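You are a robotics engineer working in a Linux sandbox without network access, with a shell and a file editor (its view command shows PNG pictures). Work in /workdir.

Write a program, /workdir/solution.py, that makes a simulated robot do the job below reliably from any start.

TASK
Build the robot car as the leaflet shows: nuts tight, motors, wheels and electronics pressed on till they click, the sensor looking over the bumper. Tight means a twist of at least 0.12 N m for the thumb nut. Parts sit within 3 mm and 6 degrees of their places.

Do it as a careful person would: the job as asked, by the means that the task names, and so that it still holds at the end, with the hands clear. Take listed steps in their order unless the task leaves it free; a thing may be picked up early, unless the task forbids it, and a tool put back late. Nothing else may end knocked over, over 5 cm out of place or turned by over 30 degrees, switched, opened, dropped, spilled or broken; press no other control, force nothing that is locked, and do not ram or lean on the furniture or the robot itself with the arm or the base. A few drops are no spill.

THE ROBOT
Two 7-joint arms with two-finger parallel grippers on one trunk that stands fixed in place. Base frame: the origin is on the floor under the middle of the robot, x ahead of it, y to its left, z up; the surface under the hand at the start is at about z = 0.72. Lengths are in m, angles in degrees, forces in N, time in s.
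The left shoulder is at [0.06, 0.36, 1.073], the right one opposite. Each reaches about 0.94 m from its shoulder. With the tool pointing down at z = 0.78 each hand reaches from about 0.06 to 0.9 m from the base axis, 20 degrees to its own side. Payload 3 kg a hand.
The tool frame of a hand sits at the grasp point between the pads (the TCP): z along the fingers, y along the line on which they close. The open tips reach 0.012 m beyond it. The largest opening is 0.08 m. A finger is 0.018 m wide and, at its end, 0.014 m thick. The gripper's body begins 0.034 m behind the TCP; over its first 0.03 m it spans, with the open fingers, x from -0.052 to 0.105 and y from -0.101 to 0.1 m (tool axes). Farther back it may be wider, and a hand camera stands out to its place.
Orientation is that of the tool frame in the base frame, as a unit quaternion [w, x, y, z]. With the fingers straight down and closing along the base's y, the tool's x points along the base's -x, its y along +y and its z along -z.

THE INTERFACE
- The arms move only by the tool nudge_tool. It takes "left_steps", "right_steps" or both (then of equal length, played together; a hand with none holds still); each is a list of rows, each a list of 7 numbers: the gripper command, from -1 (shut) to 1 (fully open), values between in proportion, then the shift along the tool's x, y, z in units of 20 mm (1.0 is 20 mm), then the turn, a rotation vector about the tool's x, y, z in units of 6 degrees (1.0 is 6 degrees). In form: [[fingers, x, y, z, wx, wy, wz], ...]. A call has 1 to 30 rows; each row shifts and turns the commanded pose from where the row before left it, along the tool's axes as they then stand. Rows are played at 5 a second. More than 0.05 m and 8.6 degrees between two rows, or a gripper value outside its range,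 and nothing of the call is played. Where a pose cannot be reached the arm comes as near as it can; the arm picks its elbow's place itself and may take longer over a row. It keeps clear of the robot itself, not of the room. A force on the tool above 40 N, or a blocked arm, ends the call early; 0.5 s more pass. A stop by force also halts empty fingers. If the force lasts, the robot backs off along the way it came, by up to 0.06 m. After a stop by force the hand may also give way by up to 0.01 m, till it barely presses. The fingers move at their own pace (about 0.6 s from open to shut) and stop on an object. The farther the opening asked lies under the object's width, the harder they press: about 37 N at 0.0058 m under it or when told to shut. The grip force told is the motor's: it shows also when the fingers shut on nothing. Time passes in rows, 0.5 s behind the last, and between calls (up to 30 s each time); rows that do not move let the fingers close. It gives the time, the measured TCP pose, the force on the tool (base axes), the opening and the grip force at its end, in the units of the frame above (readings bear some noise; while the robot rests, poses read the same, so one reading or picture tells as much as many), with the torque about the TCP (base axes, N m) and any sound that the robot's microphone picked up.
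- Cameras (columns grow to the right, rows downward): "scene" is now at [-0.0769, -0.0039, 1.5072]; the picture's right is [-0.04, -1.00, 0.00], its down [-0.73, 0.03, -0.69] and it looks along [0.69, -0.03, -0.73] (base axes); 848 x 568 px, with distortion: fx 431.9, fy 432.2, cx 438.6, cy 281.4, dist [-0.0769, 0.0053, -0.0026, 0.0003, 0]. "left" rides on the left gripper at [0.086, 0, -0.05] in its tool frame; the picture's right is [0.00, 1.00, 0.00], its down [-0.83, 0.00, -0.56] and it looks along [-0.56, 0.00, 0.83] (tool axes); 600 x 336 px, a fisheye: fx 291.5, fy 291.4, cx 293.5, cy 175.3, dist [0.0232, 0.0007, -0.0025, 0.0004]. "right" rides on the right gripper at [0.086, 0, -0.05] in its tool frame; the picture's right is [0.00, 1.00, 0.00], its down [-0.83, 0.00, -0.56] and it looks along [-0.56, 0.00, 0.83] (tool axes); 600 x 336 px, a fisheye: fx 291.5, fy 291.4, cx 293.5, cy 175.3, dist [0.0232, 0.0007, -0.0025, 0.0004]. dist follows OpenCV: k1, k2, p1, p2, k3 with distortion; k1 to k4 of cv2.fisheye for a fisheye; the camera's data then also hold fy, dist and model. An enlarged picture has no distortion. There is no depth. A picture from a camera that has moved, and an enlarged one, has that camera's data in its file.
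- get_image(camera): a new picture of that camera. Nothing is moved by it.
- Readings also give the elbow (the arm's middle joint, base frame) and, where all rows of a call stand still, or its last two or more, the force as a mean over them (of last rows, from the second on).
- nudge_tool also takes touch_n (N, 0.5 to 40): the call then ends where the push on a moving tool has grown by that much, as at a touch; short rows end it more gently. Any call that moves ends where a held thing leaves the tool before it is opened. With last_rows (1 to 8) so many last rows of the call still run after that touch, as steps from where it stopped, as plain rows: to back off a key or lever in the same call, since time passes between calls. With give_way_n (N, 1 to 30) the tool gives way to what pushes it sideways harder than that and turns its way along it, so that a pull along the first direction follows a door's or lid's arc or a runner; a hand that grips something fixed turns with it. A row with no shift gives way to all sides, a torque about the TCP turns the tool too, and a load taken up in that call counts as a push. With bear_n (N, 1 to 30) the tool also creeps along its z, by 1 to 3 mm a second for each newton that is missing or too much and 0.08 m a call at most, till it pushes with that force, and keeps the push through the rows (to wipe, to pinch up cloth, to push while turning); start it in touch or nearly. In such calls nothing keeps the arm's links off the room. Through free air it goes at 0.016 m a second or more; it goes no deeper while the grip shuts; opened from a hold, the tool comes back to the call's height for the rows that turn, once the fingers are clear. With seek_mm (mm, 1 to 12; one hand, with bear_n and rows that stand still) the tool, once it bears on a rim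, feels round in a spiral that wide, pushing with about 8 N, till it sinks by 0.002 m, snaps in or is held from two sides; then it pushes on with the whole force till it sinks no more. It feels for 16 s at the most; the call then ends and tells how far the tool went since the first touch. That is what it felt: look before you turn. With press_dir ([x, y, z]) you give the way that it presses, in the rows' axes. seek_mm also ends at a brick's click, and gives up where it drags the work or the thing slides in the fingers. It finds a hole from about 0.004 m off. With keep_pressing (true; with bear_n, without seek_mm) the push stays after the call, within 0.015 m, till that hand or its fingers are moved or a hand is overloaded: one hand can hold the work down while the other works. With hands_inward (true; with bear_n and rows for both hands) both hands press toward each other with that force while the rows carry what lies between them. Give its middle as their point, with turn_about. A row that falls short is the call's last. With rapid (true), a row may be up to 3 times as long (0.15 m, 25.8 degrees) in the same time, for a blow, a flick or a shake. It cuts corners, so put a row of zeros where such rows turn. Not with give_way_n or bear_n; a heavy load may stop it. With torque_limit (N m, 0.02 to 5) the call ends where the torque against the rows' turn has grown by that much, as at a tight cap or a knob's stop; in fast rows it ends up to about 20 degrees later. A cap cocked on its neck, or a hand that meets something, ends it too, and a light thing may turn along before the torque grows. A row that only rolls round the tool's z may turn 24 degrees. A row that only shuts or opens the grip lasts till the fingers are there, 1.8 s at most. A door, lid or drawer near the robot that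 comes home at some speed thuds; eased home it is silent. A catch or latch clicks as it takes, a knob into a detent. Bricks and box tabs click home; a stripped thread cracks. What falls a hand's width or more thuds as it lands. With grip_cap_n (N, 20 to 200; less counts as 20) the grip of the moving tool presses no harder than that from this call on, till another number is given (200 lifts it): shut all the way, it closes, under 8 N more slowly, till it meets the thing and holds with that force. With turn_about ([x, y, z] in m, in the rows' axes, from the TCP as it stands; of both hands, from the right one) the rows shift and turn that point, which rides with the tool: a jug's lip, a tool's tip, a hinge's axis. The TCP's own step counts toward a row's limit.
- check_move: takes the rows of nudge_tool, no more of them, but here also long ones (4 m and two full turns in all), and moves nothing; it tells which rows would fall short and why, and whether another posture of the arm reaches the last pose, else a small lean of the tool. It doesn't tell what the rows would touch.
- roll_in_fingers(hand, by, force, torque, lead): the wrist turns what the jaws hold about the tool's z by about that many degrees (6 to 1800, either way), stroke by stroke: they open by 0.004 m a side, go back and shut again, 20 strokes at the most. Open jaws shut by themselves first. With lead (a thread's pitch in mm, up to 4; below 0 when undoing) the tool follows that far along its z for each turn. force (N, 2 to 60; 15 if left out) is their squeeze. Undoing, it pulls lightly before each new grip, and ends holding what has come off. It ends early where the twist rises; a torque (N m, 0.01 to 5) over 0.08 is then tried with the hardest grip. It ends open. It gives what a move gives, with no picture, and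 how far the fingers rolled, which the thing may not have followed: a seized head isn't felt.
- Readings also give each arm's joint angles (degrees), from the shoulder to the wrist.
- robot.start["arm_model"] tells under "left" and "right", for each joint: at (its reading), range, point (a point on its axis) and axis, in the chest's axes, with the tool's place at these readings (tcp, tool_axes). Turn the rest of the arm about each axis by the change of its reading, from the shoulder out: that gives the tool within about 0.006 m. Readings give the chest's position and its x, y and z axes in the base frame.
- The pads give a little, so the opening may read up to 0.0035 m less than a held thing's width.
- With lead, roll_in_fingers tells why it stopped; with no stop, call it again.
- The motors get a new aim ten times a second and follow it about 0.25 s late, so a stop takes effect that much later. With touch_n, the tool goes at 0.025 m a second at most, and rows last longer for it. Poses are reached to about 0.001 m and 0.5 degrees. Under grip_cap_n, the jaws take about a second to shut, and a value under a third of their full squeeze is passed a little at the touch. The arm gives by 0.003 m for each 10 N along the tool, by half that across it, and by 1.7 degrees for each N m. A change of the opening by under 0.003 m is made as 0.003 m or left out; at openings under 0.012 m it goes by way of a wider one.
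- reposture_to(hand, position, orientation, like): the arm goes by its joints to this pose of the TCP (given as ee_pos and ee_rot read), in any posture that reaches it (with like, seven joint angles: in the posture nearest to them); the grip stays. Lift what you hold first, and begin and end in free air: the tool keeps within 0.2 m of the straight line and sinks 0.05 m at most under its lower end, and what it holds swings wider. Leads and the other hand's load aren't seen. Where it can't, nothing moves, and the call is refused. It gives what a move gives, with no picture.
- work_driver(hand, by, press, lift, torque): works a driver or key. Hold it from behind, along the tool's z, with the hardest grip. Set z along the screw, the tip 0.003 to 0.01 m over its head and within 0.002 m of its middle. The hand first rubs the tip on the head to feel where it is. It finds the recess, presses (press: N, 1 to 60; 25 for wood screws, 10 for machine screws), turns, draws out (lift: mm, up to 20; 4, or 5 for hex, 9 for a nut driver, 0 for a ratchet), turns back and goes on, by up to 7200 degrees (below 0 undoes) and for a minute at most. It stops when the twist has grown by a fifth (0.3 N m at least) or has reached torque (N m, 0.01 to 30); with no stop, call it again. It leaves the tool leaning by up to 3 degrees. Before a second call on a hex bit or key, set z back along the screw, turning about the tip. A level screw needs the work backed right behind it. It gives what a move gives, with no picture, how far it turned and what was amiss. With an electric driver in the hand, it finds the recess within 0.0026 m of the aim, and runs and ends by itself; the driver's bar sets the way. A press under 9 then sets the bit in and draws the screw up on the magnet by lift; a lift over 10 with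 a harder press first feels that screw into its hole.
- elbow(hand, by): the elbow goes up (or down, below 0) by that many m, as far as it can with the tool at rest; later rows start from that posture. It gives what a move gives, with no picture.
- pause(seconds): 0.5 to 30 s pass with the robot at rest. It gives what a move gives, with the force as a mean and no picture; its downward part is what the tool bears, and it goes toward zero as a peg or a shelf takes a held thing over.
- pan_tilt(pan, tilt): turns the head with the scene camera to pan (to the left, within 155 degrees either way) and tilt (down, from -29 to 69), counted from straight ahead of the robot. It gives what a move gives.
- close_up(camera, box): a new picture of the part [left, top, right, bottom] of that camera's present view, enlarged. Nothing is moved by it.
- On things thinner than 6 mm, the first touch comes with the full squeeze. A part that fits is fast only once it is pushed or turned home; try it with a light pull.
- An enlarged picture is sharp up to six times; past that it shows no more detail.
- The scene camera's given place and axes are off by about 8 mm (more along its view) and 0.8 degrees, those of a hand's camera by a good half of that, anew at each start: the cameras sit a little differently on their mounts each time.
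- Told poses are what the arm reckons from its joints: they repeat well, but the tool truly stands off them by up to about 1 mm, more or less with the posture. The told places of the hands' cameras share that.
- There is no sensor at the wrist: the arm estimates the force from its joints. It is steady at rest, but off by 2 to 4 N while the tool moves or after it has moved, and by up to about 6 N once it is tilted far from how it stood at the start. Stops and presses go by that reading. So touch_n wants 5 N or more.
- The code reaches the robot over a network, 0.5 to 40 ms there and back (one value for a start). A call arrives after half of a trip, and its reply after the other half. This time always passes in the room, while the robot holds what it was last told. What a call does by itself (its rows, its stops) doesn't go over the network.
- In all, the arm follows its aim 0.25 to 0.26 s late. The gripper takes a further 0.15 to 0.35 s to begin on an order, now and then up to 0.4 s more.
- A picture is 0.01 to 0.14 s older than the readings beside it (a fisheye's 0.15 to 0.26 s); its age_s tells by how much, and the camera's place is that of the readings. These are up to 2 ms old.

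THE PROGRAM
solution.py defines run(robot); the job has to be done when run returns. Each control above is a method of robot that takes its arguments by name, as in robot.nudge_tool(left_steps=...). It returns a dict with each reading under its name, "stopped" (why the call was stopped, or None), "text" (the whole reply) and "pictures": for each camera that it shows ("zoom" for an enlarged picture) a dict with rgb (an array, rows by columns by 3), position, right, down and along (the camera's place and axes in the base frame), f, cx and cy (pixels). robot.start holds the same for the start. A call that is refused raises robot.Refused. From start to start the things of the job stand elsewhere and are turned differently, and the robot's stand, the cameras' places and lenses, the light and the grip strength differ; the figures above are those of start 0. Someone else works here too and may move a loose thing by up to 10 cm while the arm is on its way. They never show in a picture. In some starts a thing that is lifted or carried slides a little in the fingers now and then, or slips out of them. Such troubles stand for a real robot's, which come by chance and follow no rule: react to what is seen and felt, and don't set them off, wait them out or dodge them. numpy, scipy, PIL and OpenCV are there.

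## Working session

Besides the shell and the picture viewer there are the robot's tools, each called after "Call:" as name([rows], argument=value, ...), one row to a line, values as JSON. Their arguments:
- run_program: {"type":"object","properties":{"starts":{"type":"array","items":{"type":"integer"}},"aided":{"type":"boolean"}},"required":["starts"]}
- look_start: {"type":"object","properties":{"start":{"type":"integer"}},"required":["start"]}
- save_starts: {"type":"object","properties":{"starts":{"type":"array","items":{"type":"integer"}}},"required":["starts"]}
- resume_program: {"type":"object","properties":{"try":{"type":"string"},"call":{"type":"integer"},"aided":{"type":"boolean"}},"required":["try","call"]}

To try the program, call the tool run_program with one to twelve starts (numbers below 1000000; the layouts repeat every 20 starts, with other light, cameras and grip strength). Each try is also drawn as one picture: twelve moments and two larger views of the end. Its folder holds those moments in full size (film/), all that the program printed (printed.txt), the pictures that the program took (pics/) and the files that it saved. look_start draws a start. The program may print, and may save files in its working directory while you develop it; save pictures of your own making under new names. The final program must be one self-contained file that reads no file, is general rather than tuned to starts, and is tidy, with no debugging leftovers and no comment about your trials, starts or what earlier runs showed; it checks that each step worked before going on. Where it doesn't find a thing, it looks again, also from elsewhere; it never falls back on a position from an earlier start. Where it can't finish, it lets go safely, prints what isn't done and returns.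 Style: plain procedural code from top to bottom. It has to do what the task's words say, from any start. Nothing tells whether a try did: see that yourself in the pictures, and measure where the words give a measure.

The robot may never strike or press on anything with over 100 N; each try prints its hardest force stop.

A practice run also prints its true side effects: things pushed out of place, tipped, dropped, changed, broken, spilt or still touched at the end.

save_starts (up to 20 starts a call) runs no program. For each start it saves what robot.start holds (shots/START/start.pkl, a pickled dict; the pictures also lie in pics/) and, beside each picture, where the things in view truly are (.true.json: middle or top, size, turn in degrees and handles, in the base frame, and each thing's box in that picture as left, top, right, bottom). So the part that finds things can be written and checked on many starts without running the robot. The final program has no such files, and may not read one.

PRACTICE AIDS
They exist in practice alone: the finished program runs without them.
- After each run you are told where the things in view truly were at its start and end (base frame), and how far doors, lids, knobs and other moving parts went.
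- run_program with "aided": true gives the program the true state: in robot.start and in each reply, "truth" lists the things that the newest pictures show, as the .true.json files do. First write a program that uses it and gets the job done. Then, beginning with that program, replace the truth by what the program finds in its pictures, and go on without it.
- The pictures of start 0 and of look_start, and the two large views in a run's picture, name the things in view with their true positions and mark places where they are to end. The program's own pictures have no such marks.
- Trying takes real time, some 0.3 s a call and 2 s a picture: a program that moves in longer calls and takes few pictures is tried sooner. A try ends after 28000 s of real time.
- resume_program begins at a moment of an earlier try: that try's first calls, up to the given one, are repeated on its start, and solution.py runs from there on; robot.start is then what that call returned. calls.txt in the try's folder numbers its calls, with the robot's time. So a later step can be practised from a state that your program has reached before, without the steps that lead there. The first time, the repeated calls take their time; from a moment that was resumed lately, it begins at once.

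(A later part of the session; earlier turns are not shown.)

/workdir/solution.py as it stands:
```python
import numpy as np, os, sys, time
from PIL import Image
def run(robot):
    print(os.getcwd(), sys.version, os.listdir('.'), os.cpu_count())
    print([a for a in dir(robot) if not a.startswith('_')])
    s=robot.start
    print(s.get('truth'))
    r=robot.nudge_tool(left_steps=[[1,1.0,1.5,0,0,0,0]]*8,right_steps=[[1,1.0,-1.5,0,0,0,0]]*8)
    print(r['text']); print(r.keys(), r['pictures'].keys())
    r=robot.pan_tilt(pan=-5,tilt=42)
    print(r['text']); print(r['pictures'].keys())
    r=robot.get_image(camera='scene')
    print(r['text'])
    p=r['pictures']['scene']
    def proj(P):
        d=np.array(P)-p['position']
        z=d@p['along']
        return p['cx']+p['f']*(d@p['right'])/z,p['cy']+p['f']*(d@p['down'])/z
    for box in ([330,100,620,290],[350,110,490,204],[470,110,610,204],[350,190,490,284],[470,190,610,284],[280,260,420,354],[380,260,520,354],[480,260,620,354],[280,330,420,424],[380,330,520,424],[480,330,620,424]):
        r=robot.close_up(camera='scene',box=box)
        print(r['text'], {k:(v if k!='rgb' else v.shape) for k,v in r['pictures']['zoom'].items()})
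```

```bash
cd /workdir; ls -R runs/003_start8; head -c 3000 runs/003_start8/printed.txt | cut -c1-600; cat runs/003_start8/calls.txt; grep -v "^\[{" runs/003_start8/printed.txt | sed -n 3,50p | cut -c1-300
```

```text
runs/003_start8:
calls.txt
film
film.png
pics
printed.txt
solution.py

runs/003_start8/film:
00_0s.png
01_0s.png
02_0s.png
03_4s.png
04_4s.png
05_4s.png
06_4s.png
07_4s.png
08_4s.png
09_4s.png
10_4s.png
11_4s.png

runs/003_start8/pics:
000_left.json
000_left.png
000_right.json
000_right.png
000_scene.json
000_scene.png
003_scene.json
003_scene.png
004_zoom.json
004_zoom.png
005_zoom.json
005_zoom.png
006_zoom.json
006_zoom.png
007_zoom.json
007_zoom.png
008_zoom.json
008_zoom.png
009_zoom.json
009_zoom.png
010_zoom.json
010_zoom.png
011_zoom.json
011_zoom.png
012_zoom.json
012_zoom.png
013_zoom.json
013_zoom.png
014_zoom.json
014_zoom.png
/workdir/runs/003_start8 3.13.15 (main, Aug  5 2026, 12:25:43) [GCC 15.3.0] ['.link', 'solution.py', 'printed.txt', 'pics'] 2
['Refused', 'start']
[{'name': 'battery pack', 'centre': [0.522, 0.195, 0.749], 'size': [0.068, 0.037, 0.019], 'yaw': -90.0, 'tilt': 0, 'foot_top_z': [0.74, 0.759]}, {'name': 'bumper bar', 'centre': [0.377, 0.165, 0.747], 'size': [0.092, 0.013, 0.014], 'yaw': -90.0, 'tilt': 0, 'foot_top_z': [0.74, 0.754]}, {'name': 'upper deck', 'centre': [0.445, -0.328, 0.749], 'size': [0.056, 0.168, 0.018], 'yaw': -90.0, 'tilt': 0, 'foot_top_z': [0.74, 0.757]}, {'name': 'deck spacer', 'centre': [0.522, 0.115, 0.753], 'size': [0.012, 0.012, 0.026], 'yaw': -90.0, 'tilt': 0, 'foot_top_z': [0.74, 0.766]}, {'name': 'deck spacer', 'ce
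t: 2.9
left_ee_pos: [0.3049, 0.4936, 1.0498]
left_ee_rot: [0.0, -0.001, 1.0, 0.0]
left_ft_force: [-1.1, -0.6, 2.1]
left_moment: [0.05, -0.11, -0.06]
left_width: 0.08
left_grasp_force: 0.0
left_joint angles: [-12.8, -52.5, -15.2, 164.4, -13.0, 67.6, -17.1]
left_elbow: [-0.1419, 0.336, 1.3291]
right_ee_pos: [0.4583, -0.4379, 1.0421]
right_ee_rot: [0.0, 0.0, 1.0, 0.0]
right_ft_force: [-2.6, 1.3, 3.5]
right_moment: [-0.19, -0.23, 0.03]
right_width: 0.08
right_grasp_force: 0.1
right_joint angles: [-0.9, -23.1, -9.8, 146.9, -4.6, 56.0, -7.4]
right_elbow: [0.
1 2.9 s nudge_tool
2 4.0 s pan_tilt
3 4.0 s get_image
4 4.1 s close_up
5 4.1 s close_up
6 4.1 s close_up
7 4.1 s close_up
8 4.2 s close_up
9 4.2 s close_up
10 4.2 s close_up
11 4.2 s close_up
12 4.3 s close_up
13 4.3 s close_up
14 4.3 s close_up
t: 2.9
left_ee_pos: [0.3049, 0.4936, 1.0498]
left_ee_rot: [0.0, -0.001, 1.0, 0.0]
left_ft_force: [-1.1, -0.6, 2.1]
left_moment: [0.05, -0.11, -0.06]
left_width: 0.08
left_grasp_force: 0.0
left_joint angles: [-12.8, -52.5, -15.2, 164.4, -13.0, 67.6, -17.1]
left_elbow: [-0.1419, 0.336, 1.3291]
right_ee_pos: [0.4583, -0.4379, 1.0421]
right_ee_rot: [0.0, 0.0, 1.0, 0.0]
right_ft_force: [-2.6, 1.3, 3.5]
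right_moment: [-0.19, -0.23, 0.03]
right_width: 0.08
right_grasp_force: 0.1
right_joint angles: [-0.9, -23.1, -9.8, 146.9, -4.6, 56.0, -7.4]
right_elbow: [0.011, -0.3731, 1.396]
left joints allow a turn about the tool's z of: [230.0, -200.0]
right joints allow a turn about the tool's z of: [180.0, -240.0]
chest position: [-0.0001, 0.0001, 1.0731]
chest axes: [[1.0, 0.0, 0.0001], [0.0, 1.0, 0.0], [-0.0001, 0.0, 1.0]]
head pan, tilt: [-0.5, 52.7]
dict_keys(['stopped', 'text', 't', 'left_ee_pos', 'left_ee_rot', 'left_ft_force', 'left_moment', 'left_width', 'left_grasp_force', 'left_joint angles', 'left_elbow', 'right_ee_pos', 'right_ee_rot', 'right_ft_force', 'right_moment', 'right_width', 'right_grasp_force', 'right_joint angles', 'right_elb
t: 4.0
left_ee_pos: [0.305, 0.4937, 1.0499]
left_ee_rot: [0.0, -0.001, 1.0, 0.0]
left_ft_force: [-0.9, -0.6, 2.1]
left_moment: [0.05, -0.1, -0.07]
left_width: 0.08
left_grasp_force: 0.0
left_joint angles: [-12.8, -52.5, -15.2, 164.4, -13.0, 67.6, -17.1]
left_elbow: [-0.1422, 0.336, 1.3281]
right_ee_pos: [0.4584, -0.4379, 1.0421]
right_ee_rot: [0.0, 0.0, 1.0, 0.0]
right_ft_force: [-2.5, 1.3, 3.5]
right_moment: [-0.19, -0.2, 0.04]
right_width: 0.08
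right_grasp_force: 0.0
right_joint angles: [-0.9, -23.1, -9.8, 146.9, -4.6, 56.0, -7.4]
right_elbow: [0.011, -0.3731, 1.396]
chest position: [0.0, 0.0001, 1.0731]
chest axes: [[1.0, 0.0, 0.0], [0.0, 1.0, 0.0], [0.0, 0.0, 1.0]]
head pan, tilt: [-4.9, 42.0]
dict_keys([])
taken
2.87 times; it has an f, cx and cy of its own {'position': array([-0.0729, -0.0078,  1.5143]), 'right': array([-0.0855, -0.9963,  0.    ]), 'down': array([-0.6666,  0.0572, -0.7432]), 'along': array([ 0.7405, -0.0635, -0.6691]), 'f': 1382.8, 'cx': 316.2, 'cy': 538.1, 'age_s': 0.036, 'rgb': (572, 848
5.99 times; it has an f, cx and cy of its own {'position': array([-0.0729, -0.0078,  1.5143]), 'right': array([-0.0855, -0.9963,  0.    ]), 'down': array([-0.6666,  0.0572, -0.7432]), 'along': array([ 0.7405, -0.0635, -0.6691]), 'f': 2883.8, 'cx': 536.9, 'cy': 1035.4, 'age_s': 0.023, 'rgb': (572, 84
5.92 times; it has an f, cx and cy of its own {'position': array([-0.0729, -0.0078,  1.5143]), 'right': array([-0.0855, -0.9963,  0.    ]), 'down': array([-0.6666,  0.0572, -0.7432]), 'along': array([ 0.7405, -0.0636, -0.6691]), 'f': 2850.3, 'cx': -185.8, 'cy': 1030.0, 'age_s': 0.043, 'rgb': (572, 8
```

View /workdir/runs/003_start8/film.png

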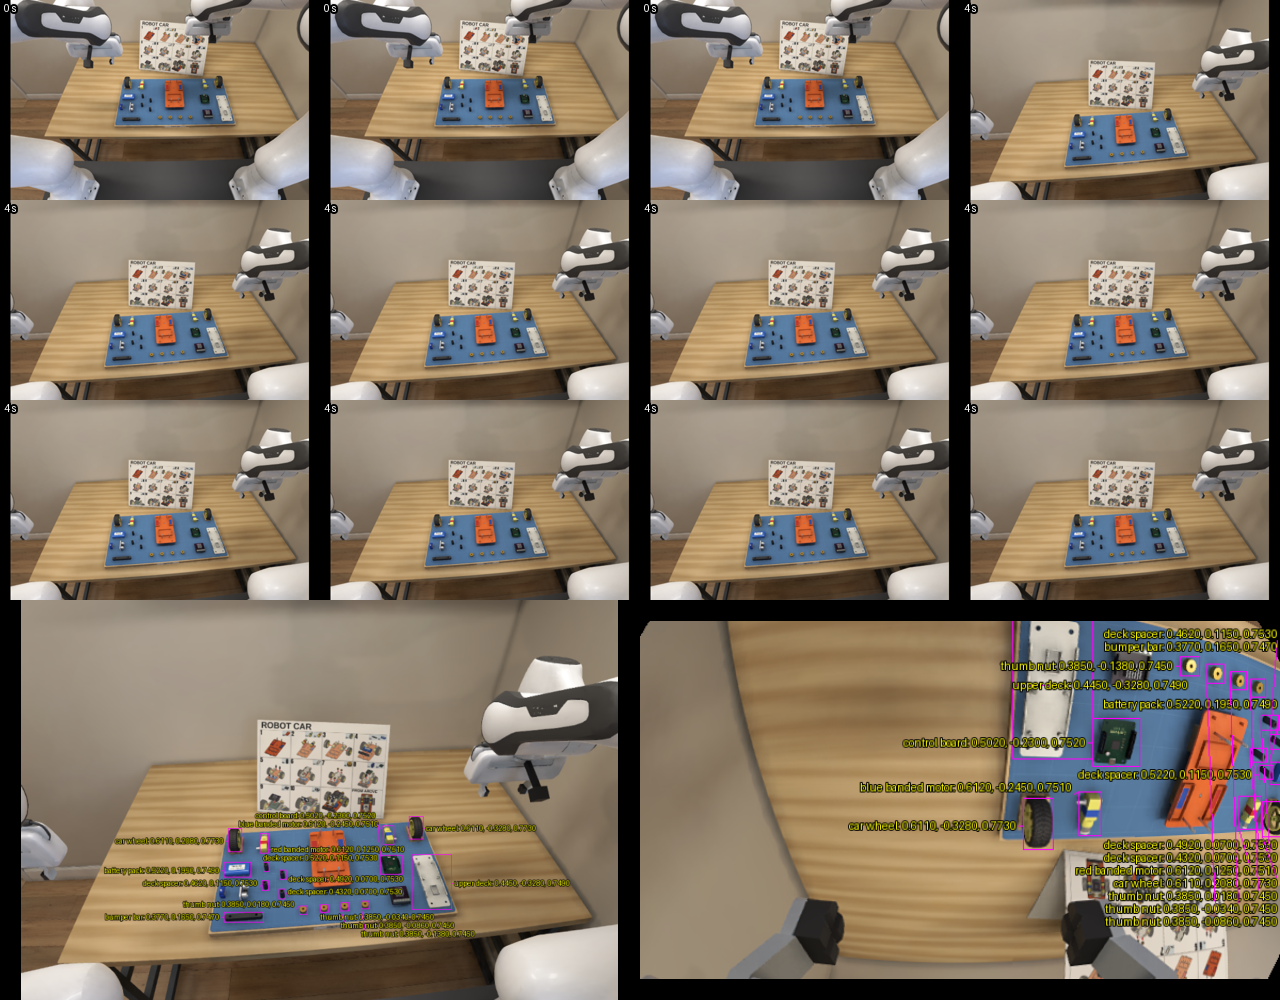

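View /workdir/runs/003_start8/pics/004_zoom.png

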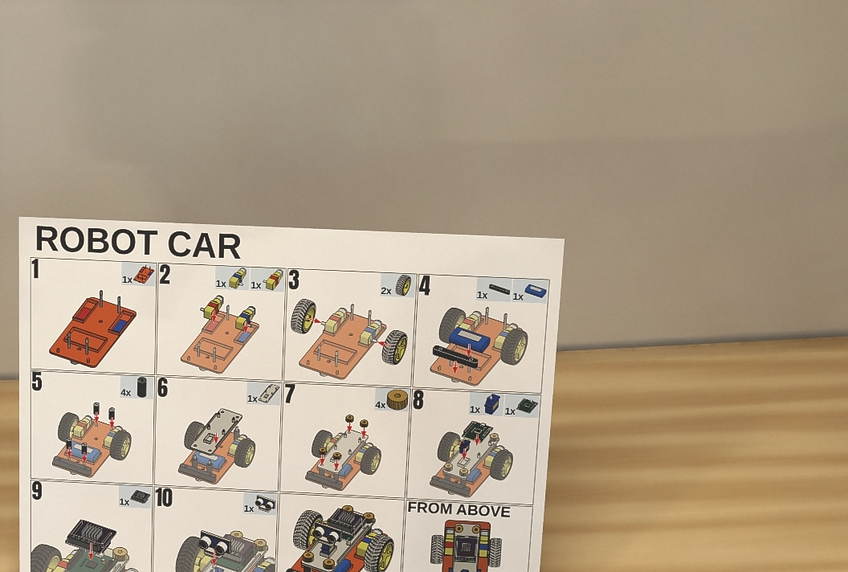

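View /workdir/runs/003_start8/pics/007_zoom.png

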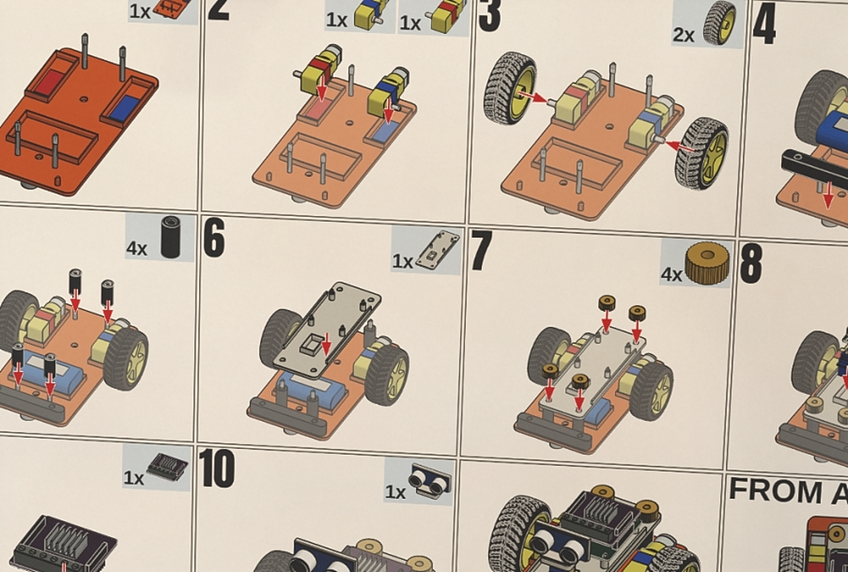

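View /workdir/runs/003_start8/pics/013_zoom.png

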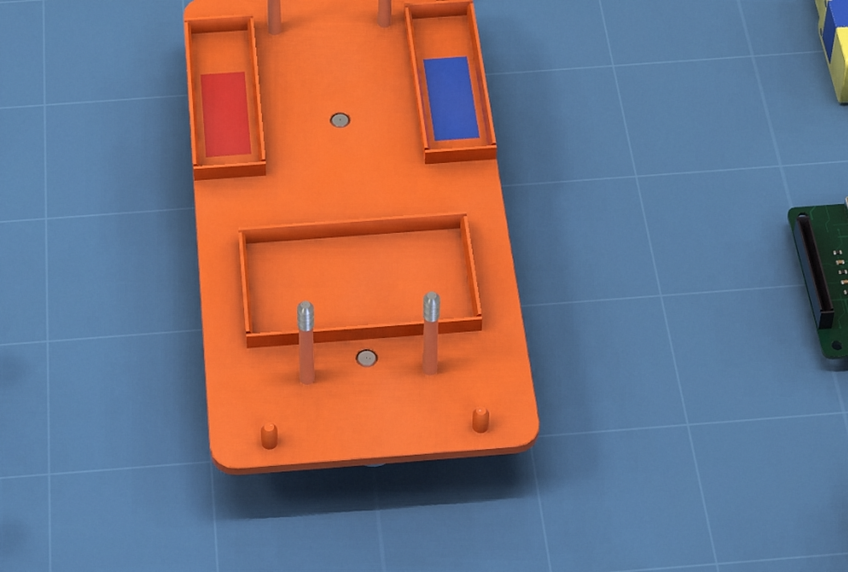

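```bash
mkdir -p /workdir/dev; cd /workdir; cat > dev/lib0.py <<'EOF'
import numpy as np, cv2, time, pickle
from scipy.spatial.transform import Rotation as Rot
DOWN=np.diag([-1.,1.,-1.])
class S: pass
def Rz(a): return Rot.from_euler('z',a,degrees=True).as_matrix()
def Ry(a): return Rot.from_euler('y',a,degrees=True).as_matrix()
def Rx(a): return Rot.from_euler('x',a,degrees=True).as_matrix()
def init(robot):
    S.robot=robot; S.r=robot.start; S.grip={h:(1.0 if robot.start[h+'_width']>0.075 else -1.0) for h in('left','right')}
def pose(h):
    w,x,y,z=S.r[h+'_ee_rot']
    return np.array(S.r[h+'_ee_pos']),Rot.from_quat([x,y,z,w]).as_matrix()
def rows_to(p0,R0,p1,R1,g,step=0.045,ang=8.0):
    rv=Rot.from_matrix(R0.T@R1).as_rotvec()
    n=max(1,int(np.ceil(np.linalg.norm(p1-p0)/step)),int(np.ceil(np.degrees(np.linalg.norm(rv))/ang)))
    rows=[];R=R0
    for i in range(n):
        rows.append([g]+list(R.T@(p1-p0)/n/0.02)+list(np.degrees(rv)/n/6))
        R=R@Rot.from_rotvec(rv/n).as_matrix()
    return [[float(v) for v in r] for r in rows]
def nudge(h,rows,**k):
    S.r=S.robot.nudge_tool(**{h+'_steps':rows},**k)
    if S.r['stopped']: print('STOP',S.r['stopped'])
    return S.r
def move(h,p,R=None,g=None,step=0.045,**k):
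    p0,R0=pose(h)
    if R is None: R=R0
    if g is not None: S.grip[h]=g
    rows=rows_to(p0,R0,np.array(p,float),R,S.grip[h],step)
    while rows:
        nudge(h,rows[:30],**k); rows=rows[30:]
    return S.r
CAM=np.array([0.086,0,-0.05]); CR=np.array([[0,1,0],[-0.8262,0,-0.5633],[-0.5633,0,0.8262]]).T
def look_from(h,P,R,dist):
    "TCP position so that the camera's axis passes through P at that distance"
    return np.array(P)-R@(CR[:,2]*dist)-R@CAM
def proj(p,P):
    d=np.array(P,float)-p['position']
    c=np.array([d@p['right'],d@p['down'],d@p['along']])
    m=p.get('model')
    x,y=c[0]/c[2],c[1]/c[2]
    if m=='fisheye':
        r=np.hypot(x,y)+1e-12;t=np.arctan(r);k=p['dist']
        td=t*(1+k[0]*t**2+k[1]*t**4+k[2]*t**6+k[3]*t**8);x,y=x*td/r,y*td/r
    elif m=='radial':
        k1,k2,p1,p2,k3=p['dist'];r2=x*x+y*y;s=1+k1*r2+k2*r2**2+k3*r2**3
        x,y=x*s+2*p1*x*y+p2*(r2+2*x*x),y*s+p1*(r2+2*y*y)+2*p2*x*y
    return np.array([p['cx']+p['f']*x,p['cy']+p.get('fy',p['f'])*y])
def zoom(cam,u,v,w,hh=None):
    W,H=(848,568) if cam=='scene' else (600,336)
    hh=hh or w*H/W
    box=[int(max(0,u-w/2)),int(max(0,v-hh/2)),int(min(W,u+w/2)),int(min(H,v+hh/2))]
    r=S.robot.close_up(camera=cam,box=box)
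    return r['pictures']['zoom']
EOF
cat > dev/e2.py <<'EOF'
def run(robot):
    init(robot)
    T0=time.time()
    O=np.array([0.385,-0.060,0])  # nut row centre
    move('left',[0.45,0.45,1.05],DOWN); move('right',[0.45,-0.45,1.05],DOWN)
    print('real',time.time()-T0)
    robot.pan_tilt(pan=-5,tilt=42)
    for box in ([440,190,580,284],[340,240,480,334],[430,240,570,334]):
        robot.close_up(camera='scene',box=box)
    print('real',time.time()-T0)
    def view(h,P,R,d,w,name):
        move(h,look_from(h,P,R,d),R)
        p=zoom(h,293,175,w)
        print(name,S.r['t'],p['rgb'].shape,p['f'],np.round(pose(h)[0],4),'real',time.time()-T0)
    V=DOWN@Ry(34.3)   # camera looks straight down
    print(V@CR)
    for R,tag in ((DOWN,'obl'),):
        view('left',[0.612,0.208,0.77],R,0.22,200,'wheelL'+tag)
        view('left',[0.612,0.125,0.75],R,0.2,150,'motorL'+tag)
        view('left',[0.522,0.195,0.75],R,0.2,150,'batt'+tag)
        view('left',[0.45,0.22,0.755],R,0.2,100,'servo'+tag)
        view('left',[0.45,0.165,0.755],R,0.2,100,'sensor'+tag)
        view('left',[0.377,0.165,0.75],R,0.2,170,'bumper'+tag)
        view('left',[0.432,0.07,0.753],R,0.2,100,'spacer'+tag)
        view('left',[0.385,0.018,0.745],R,0.2,100,'nut'+tag)
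    move('left',[0.45,0.45,1.05],DOWN)
    for R,tag in ((DOWN,'obl'),):
        view('right',[0.445,-0.328,0.745],R,0.22,300,'deck'+tag)
        view('right',[0.502,-0.23,0.75],R,0.2,150,'board'+tag)
        view('right',[0.41,-0.23,0.75],R,0.2,150,'shield'+tag)
        view('right',[0.53,-0.06,0.77],R,0.25,350,'chassis'+tag)
    robot.get_image(camera='right')
    print('real',time.time()-T0)
EOF
cat dev/lib0.py dev/e2.py > solution.py
```

```text
(no output)
```

Call:
run_program(starts=[8])

```text
start 8: the program ran to its end; ended at 22 s after 32 calls; force stops 0; side effects: none; picture: runs/004_start8/film.png
truly, at the start (base frame, m): battery pack middle [0.522, 0.195, 0.749], turned -90.0 degrees; bumper bar middle [0.377, 0.165, 0.747], turned -90.0 degrees; upper deck middle [0.445, -0.328, 0.749], turned -90.0 degrees; deck spacer middle [0.522, 0.115, 0.753], turned -90.0 degrees; deck spacer middle [0.492, 0.07, 0.753], turned -90.0 degrees; deck spacer middle [0.462, 0.115, 0.753], turned -90.0 degrees; deck spacer middle [0.432, 0.07, 0.753], turned -90.0 degrees; red banded motor middle [0.612, 0.125, 0.751], turned -90.0 degrees; car wheel middle [0.611, 0.208, 0.773], turned -180.0 degrees; blue banded motor middle [0.612, -0.245, 0.751], turned -90.0 degrees; car wheel middle [0.611, -0.328, 0.773], turned 0.0 degrees; thumb nut middle [0.385, 0.018, 0.745], turned -90.0 degrees; thumb nut middle [0.385, -0.034, 0.745], turned -90.0 degrees; thumb nut middle [0.385, -0.086, 0.745], turned -90.0 degrees; thumb nut middle [0.385, -0.138, 0.745], turned -90.0 degrees; control board middle [0.502, -0.23, 0.752], turned -90.0 degrees
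truly, at the end (base frame, m): battery pack middle [0.522, 0.195, 0.749], turned -90.0 degrees; bumper bar middle [0.377, 0.165, 0.747], turned -90.0 degrees; upper deck middle [0.445, -0.328, 0.749], turned -90.0 degrees; deck spacer middle [0.522, 0.115, 0.753], turned -90.0 degrees; deck spacer middle [0.492, 0.07, 0.753], turned -90.0 degrees; deck spacer middle [0.462, 0.115, 0.753], turned -90.0 degrees; deck spacer middle [0.432, 0.07, 0.753], turned -90.0 degrees; red banded motor middle [0.612, 0.125, 0.751], turned -90.0 degrees; car wheel middle [0.611, 0.208, 0.773], turned -180.0 degrees; blue banded motor middle [0.612, -0.245, 0.751], turned -90.0 degrees; car wheel middle [0.611, -0.328, 0.773], turned 0.0 degrees; thumb nut middle [0.385, 0.018, 0.745], turned -90.0 degrees; thumb nut middle [0.385, -0.034, 0.745], turned -90.0 degrees; thumb nut middle [0.385, -0.086, 0.745], turned -90.0 degrees; thumb nut middle [0.385, -0.138, 0.745], turned -90.0 degrees; control board middle [0.502, -0.23, 0.752], turned -90.0 degrees
real 1.4319992065429688
real 3.7881436347961426
[[ 0.00000000e+00  9.99956634e-01 -2.44052343e-04]
 [ 1.00000000e+00  0.00000000e+00  0.00000000e+00]
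 [ 0.00000000e+00 -2.44052343e-04 -9.99956634e-01]]
wheelLobl 6.6 (600, 600, 3) 832.6 [0.5733 0.2072 0.9017] real 5.547093868255615
motorLobl 7.7 (600, 600, 3) 1134.2 [0.5854 0.1252 0.8652] real 6.79584264755249
battobl 8.8 (600, 600, 3) 1134.2 [0.4951 0.1955 0.8658] real 8.002051830291748
servoobl 9.8 (600, 600, 3) 1726.2 [0.4233 0.2197 0.8692] real 9.104248523712158
sensorobl 10.7 (600, 600, 3) 1726.2 [0.4227 0.1645 0.8705] real 10.151984453201294
bumperobl 11.6 (600, 600, 3) 992.6 [0.3511 0.1651 0.8658] real 11.197132110595703
spacerobl 12.7 (600, 600, 3) 1726.2 [0.4049 0.069  0.8676] real 12.51712417602539
nutobl 13.6 (600, 600, 3) 1726.2 [0.3577 0.019  0.8606] real 13.493610382080078
deckobl 17.9 (600, 600, 3) 518.9 [ 0.4073 -0.3283  0.8773] real 16.249298334121704
boardobl 19.0 (600, 600, 3) 1134.2 [ 0.4748 -0.2297  0.8652] real 17.432927131652832
shieldobl 20.1 (600, 600, 3) 1134.2 [ 0.3835 -0.2299  0.8653] real 18.59340786933899
chassisobl 21.9 (600, 600, 3) 424.4 [ 0.475  -0.0595  0.9269] real 20.05528736114502
real 20.6817147731781
```

```bash
cd /workdir; ls runs/004_start8/pics; cat runs/004_start8/pics/009_zoom.json; cat > dev/sheet.py <<'EOF'
import sys
from PIL import Image, ImageDraw
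def sheet(files,out,cols=3,size=None):
    ims=[Image.open(f).convert('RGB') for f in files]
    if size: ims=[im.resize((size,int(im.height*size/im.width)),Image.LANCZOS) for im in ims]
    W=max(i.width for i in ims);H=max(i.height for i in ims)
    o=Image.new('RGB',(W*cols,H*((len(ims)+cols-1)//cols)))
    for i,im in enumerate(ims):
        o.paste(im,((i%cols)*W,(i//cols)*H))
        ImageDraw.Draw(o).text(((i%cols)*W+3,(i//cols)*H+3),'/'.join(files[i].split('/')[-3::2]) if files[i].count('/')>1 else files[i],fill=(255,255,0))
    o.save(out)
if __name__=='__main__':
    sheet(sys.argv[4:],sys.argv[1],int(sys.argv[2]),int(sys.argv[3]) or None)
EOF
cd runs/004_start8/pics; Z=($(ls *zoom.png)); python3 /workdir/dev/sheet.py /tmp/a.png 2 0 ${Z[@]:0:3} ../../003_start8/pics/008_zoom.png; python3 /workdir/dev/sheet.py /tmp/b.png 3 0 ${Z[@]:3:6};  python3 /workdir/dev/sheet.py /tmp/c.png 3 0 ${Z[@]:9:6}
```

```text
000_left.json
000_left.png
000_right.json
000_right.png
000_scene.json
000_scene.png
004_zoom.json
004_zoom.png
005_zoom.json
005_zoom.png
006_zoom.json
006_zoom.png
009_zoom.json
009_zoom.png
011_zoom.json
011_zoom.png
013_zoom.json
013_zoom.png
015_zoom.json
015_zoom.png
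017_zoom.json
017_zoom.png
019_zoom.json
019_zoom.png
022_zoom.json
022_zoom.png
024_zoom.json
024_zoom.png
028_zoom.json
028_zoom.png
030_zoom.json
030_zoom.png
032_zoom.json
032_zoom.png
034_zoom.json
034_zoom.png
035_right.json
035_right.png
{"position": [0.4871, 0.2061, 0.9524], "right": [0.0044, 1.0, 0.0059], "down": [0.8274, -0.007, 0.5616], "along": [0.5616, 0.0024, -0.8274], "f": 832.6, "cx": 301.5, "cy": 300.8, "age_s": 0.182}
```

View /tmp/a.png

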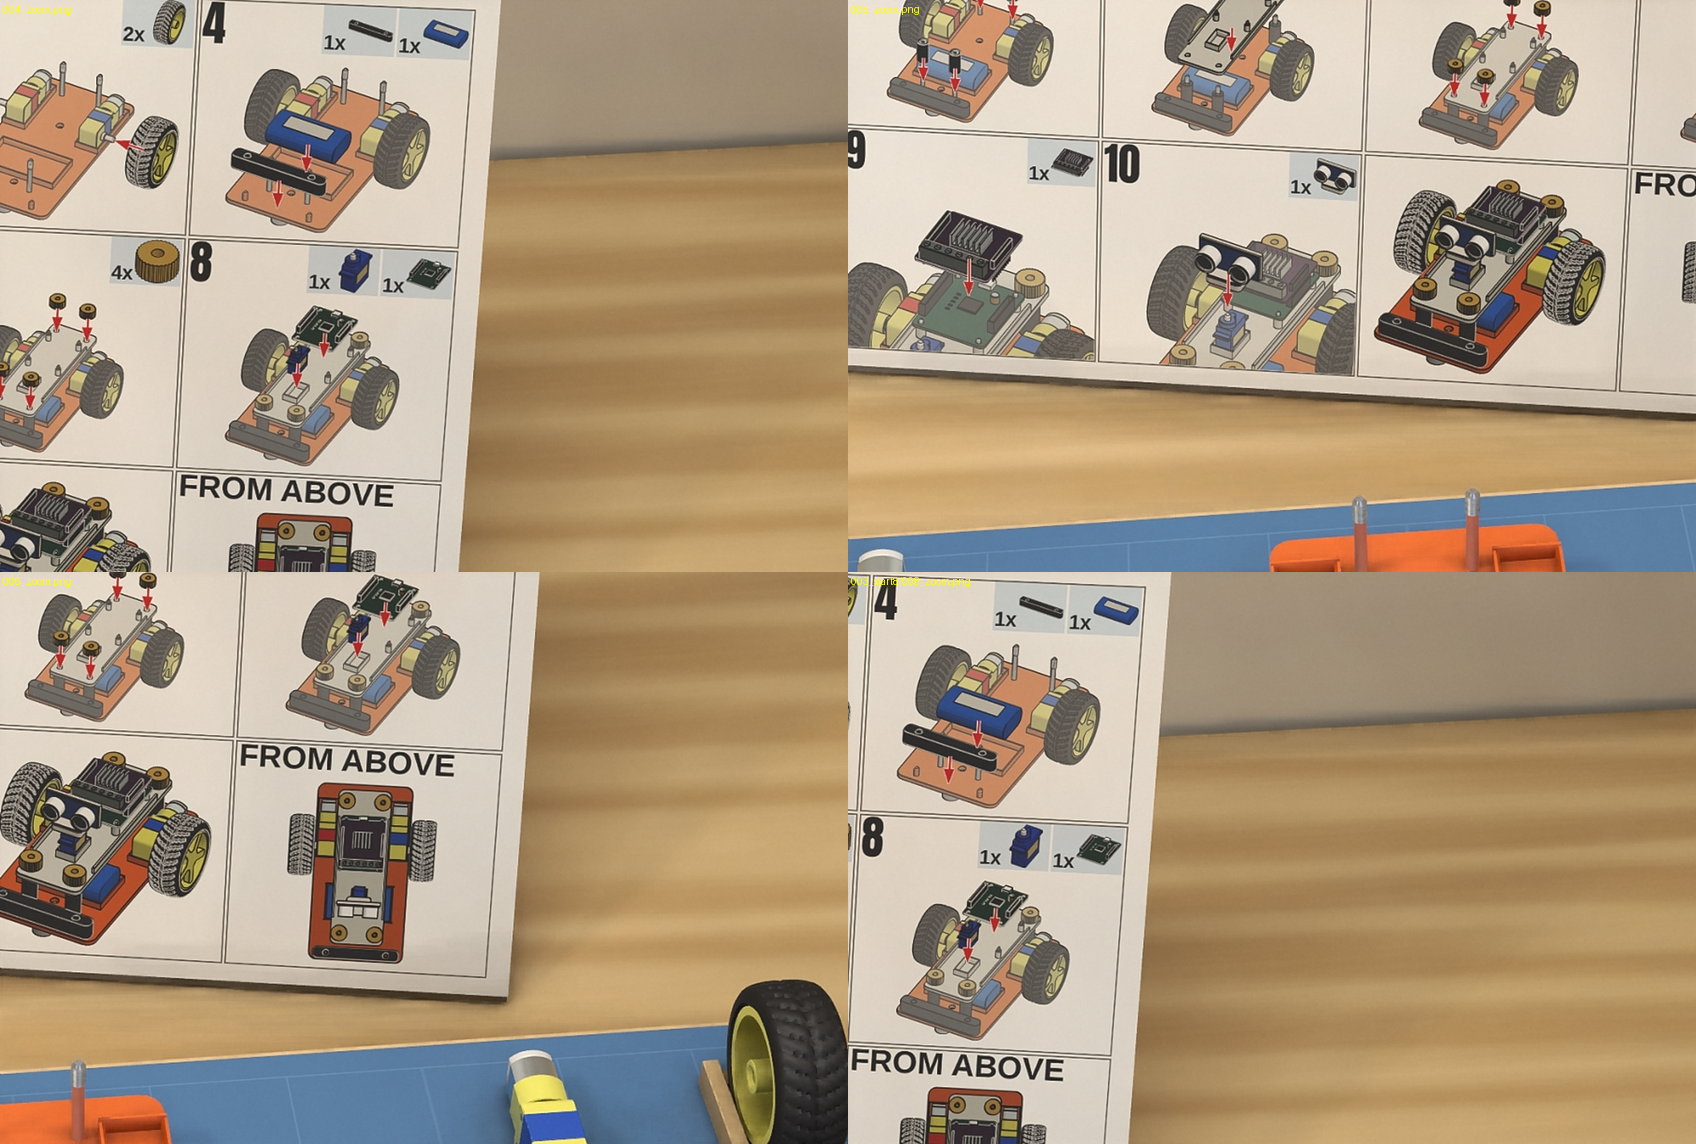

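View /tmp/b.png

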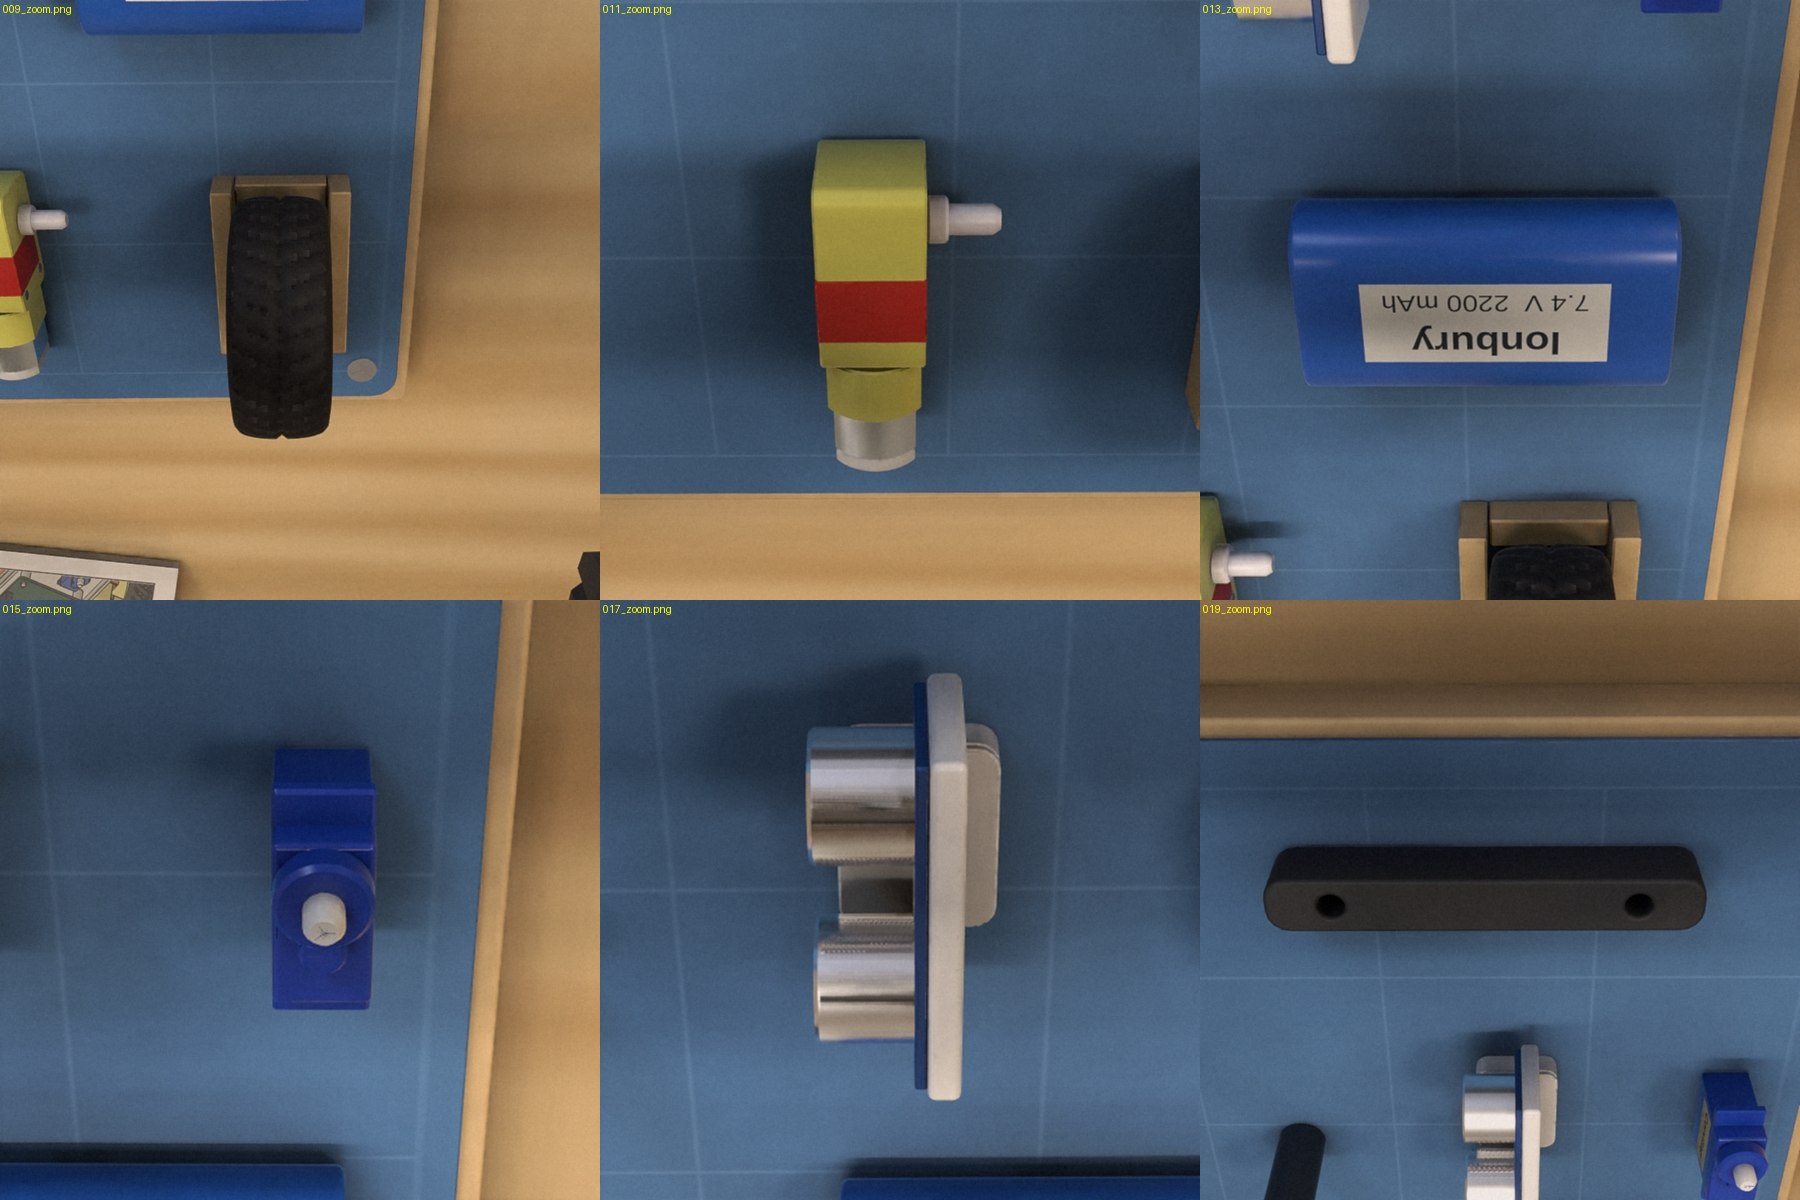

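View /tmp/c.png

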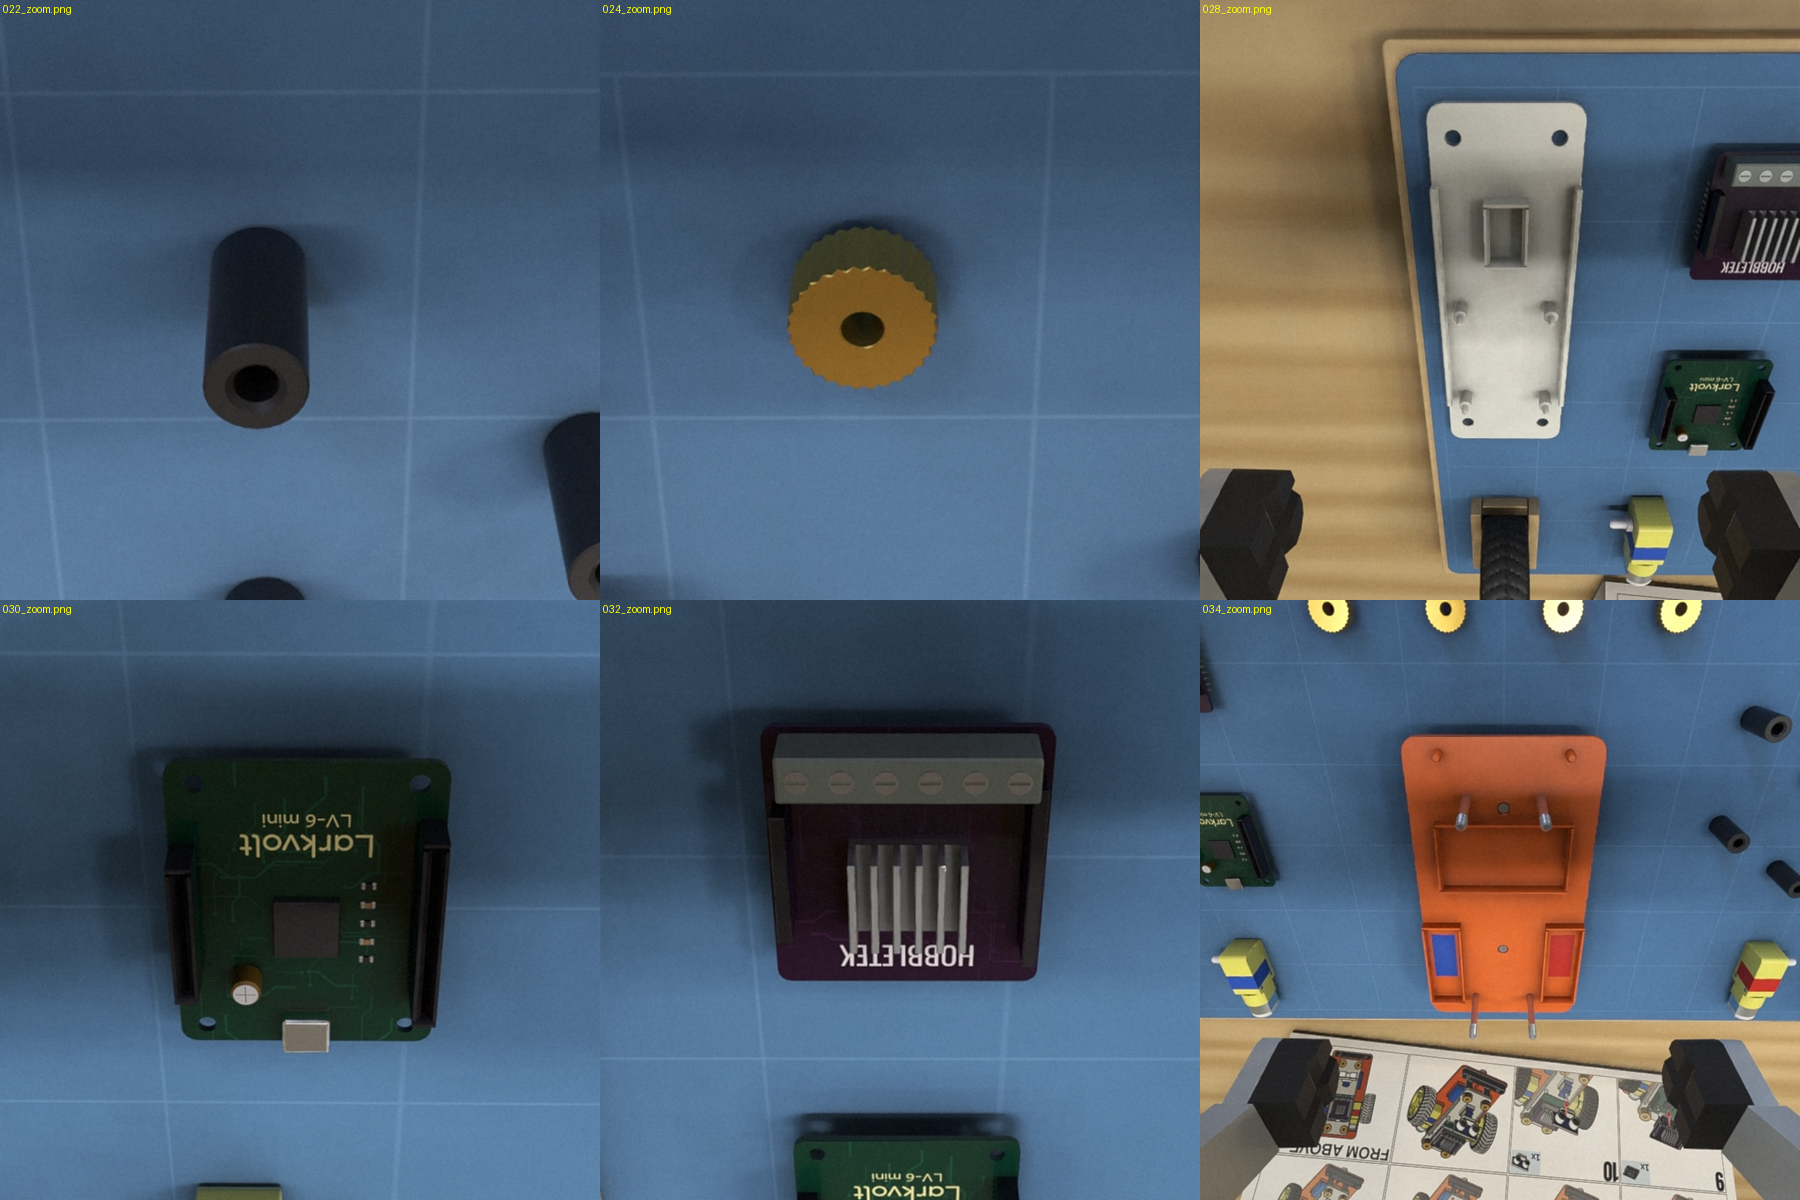

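```bash
cd /workdir; cat > dev/e3.py <<'EOF'
def run(robot):
    init(robot)
    T0=time.time()
    log=[]
    def err(h,p,R):
        p1,R1=pose(h); return np.round((p1-p)*1000,2),np.round(np.degrees(Rot.from_matrix(R1@R.T).as_rotvec()),2),S.r[h+'_ft_force']
    move('left',[0.45,0.45,1.05],DOWN)
    h='right'
    p=np.array([0.5,-0.06,0.9])
    move(h,p,DOWN); print('arrive',err(h,p,DOWN))
    for i in range(3):
        S.r=robot.pause(seconds=0.5); print('pause',err(h,p,DOWN))
    for i in range(2):
        nudge(h,[[1,0,0,0,0,0,0]]); print('zero row',err(h,p,DOWN))
    for i in range(3):
        move(h,p,DOWN); print('again',err(h,p,DOWN))
    for i in range(6):
        nudge(h,[[1,0.01,0,0,0,0,0]]); print('x -0.2mm',err(h,p,DOWN))
    for i in range(6):
        nudge(h,[[1,-0.01,0,0,0,0,0]]); print('x +0.2mm',err(h,p,DOWN))
    for i in range(4):
        nudge(h,[[1,0,0,0,0.02,0,0]]); print('rx 0.12',err(h,p,DOWN))
    for i in range(4):
        nudge(h,[[1,0,0,0,0,0,0.02]]); print('rz 0.12',err(h,p,DOWN))
    for d in ([0,0,-0.04],[0,0.05,0],[0.05,0,0],[0,0,0.04]):
        p=p+d; move(h,p,DOWN); print('move',d,err(h,p,DOWN))
        S.r=robot.pause(seconds=0.5); print('  pause',err(h,p,DOWN))
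        move(h,p,DOWN); print('  again',err(h,p,DOWN))
    def view(h,P,R,d,w,name):
        move(h,look_from(h,P,R,d),R)
        S.r=robot.pause(seconds=0.5)
        p=zoom(h,293,175,w)
        log.append(dict(name=name,hand=h,pic=p,r={k:v for k,v in S.r.items() if k!='pictures'}))
        print(name,S.r['t'],p['f'],np.round(pose(h)[0],4),S.r[h+'_joint angles'],'real',time.time()-T0)
    C=[0.525,-0.06,0.765]
    for h in ('right','left'):
        for yaw,tilt,roll,d in ((0,0,0,.26),(0,0,0,.2),(0,20,0,.26),(0,34,0,.26),(0,-15,0,.3),(0,10,20,.26),(0,10,-20,.26),(45,0,0,.26),(90,0,0,.26),(90,20,0,.26),(-45,0,0,.26),(-90,0,0,.26),(-90,20,0,.26),(0,0,0,.26)):
            R=Rz(yaw)@DOWN@Ry(tilt)@Rx(roll)
            view(h,C,R,d,260,f'ch_{yaw}_{tilt}_{roll}_{d}')
        move(h,[0.45,0.45 if h=='left' else -0.45,1.05],DOWN)
    pickle.dump(log,open('log.pkl','wb'))
EOF
cat dev/lib0.py dev/e3.py > solution.py
```

```text
(no output)
```

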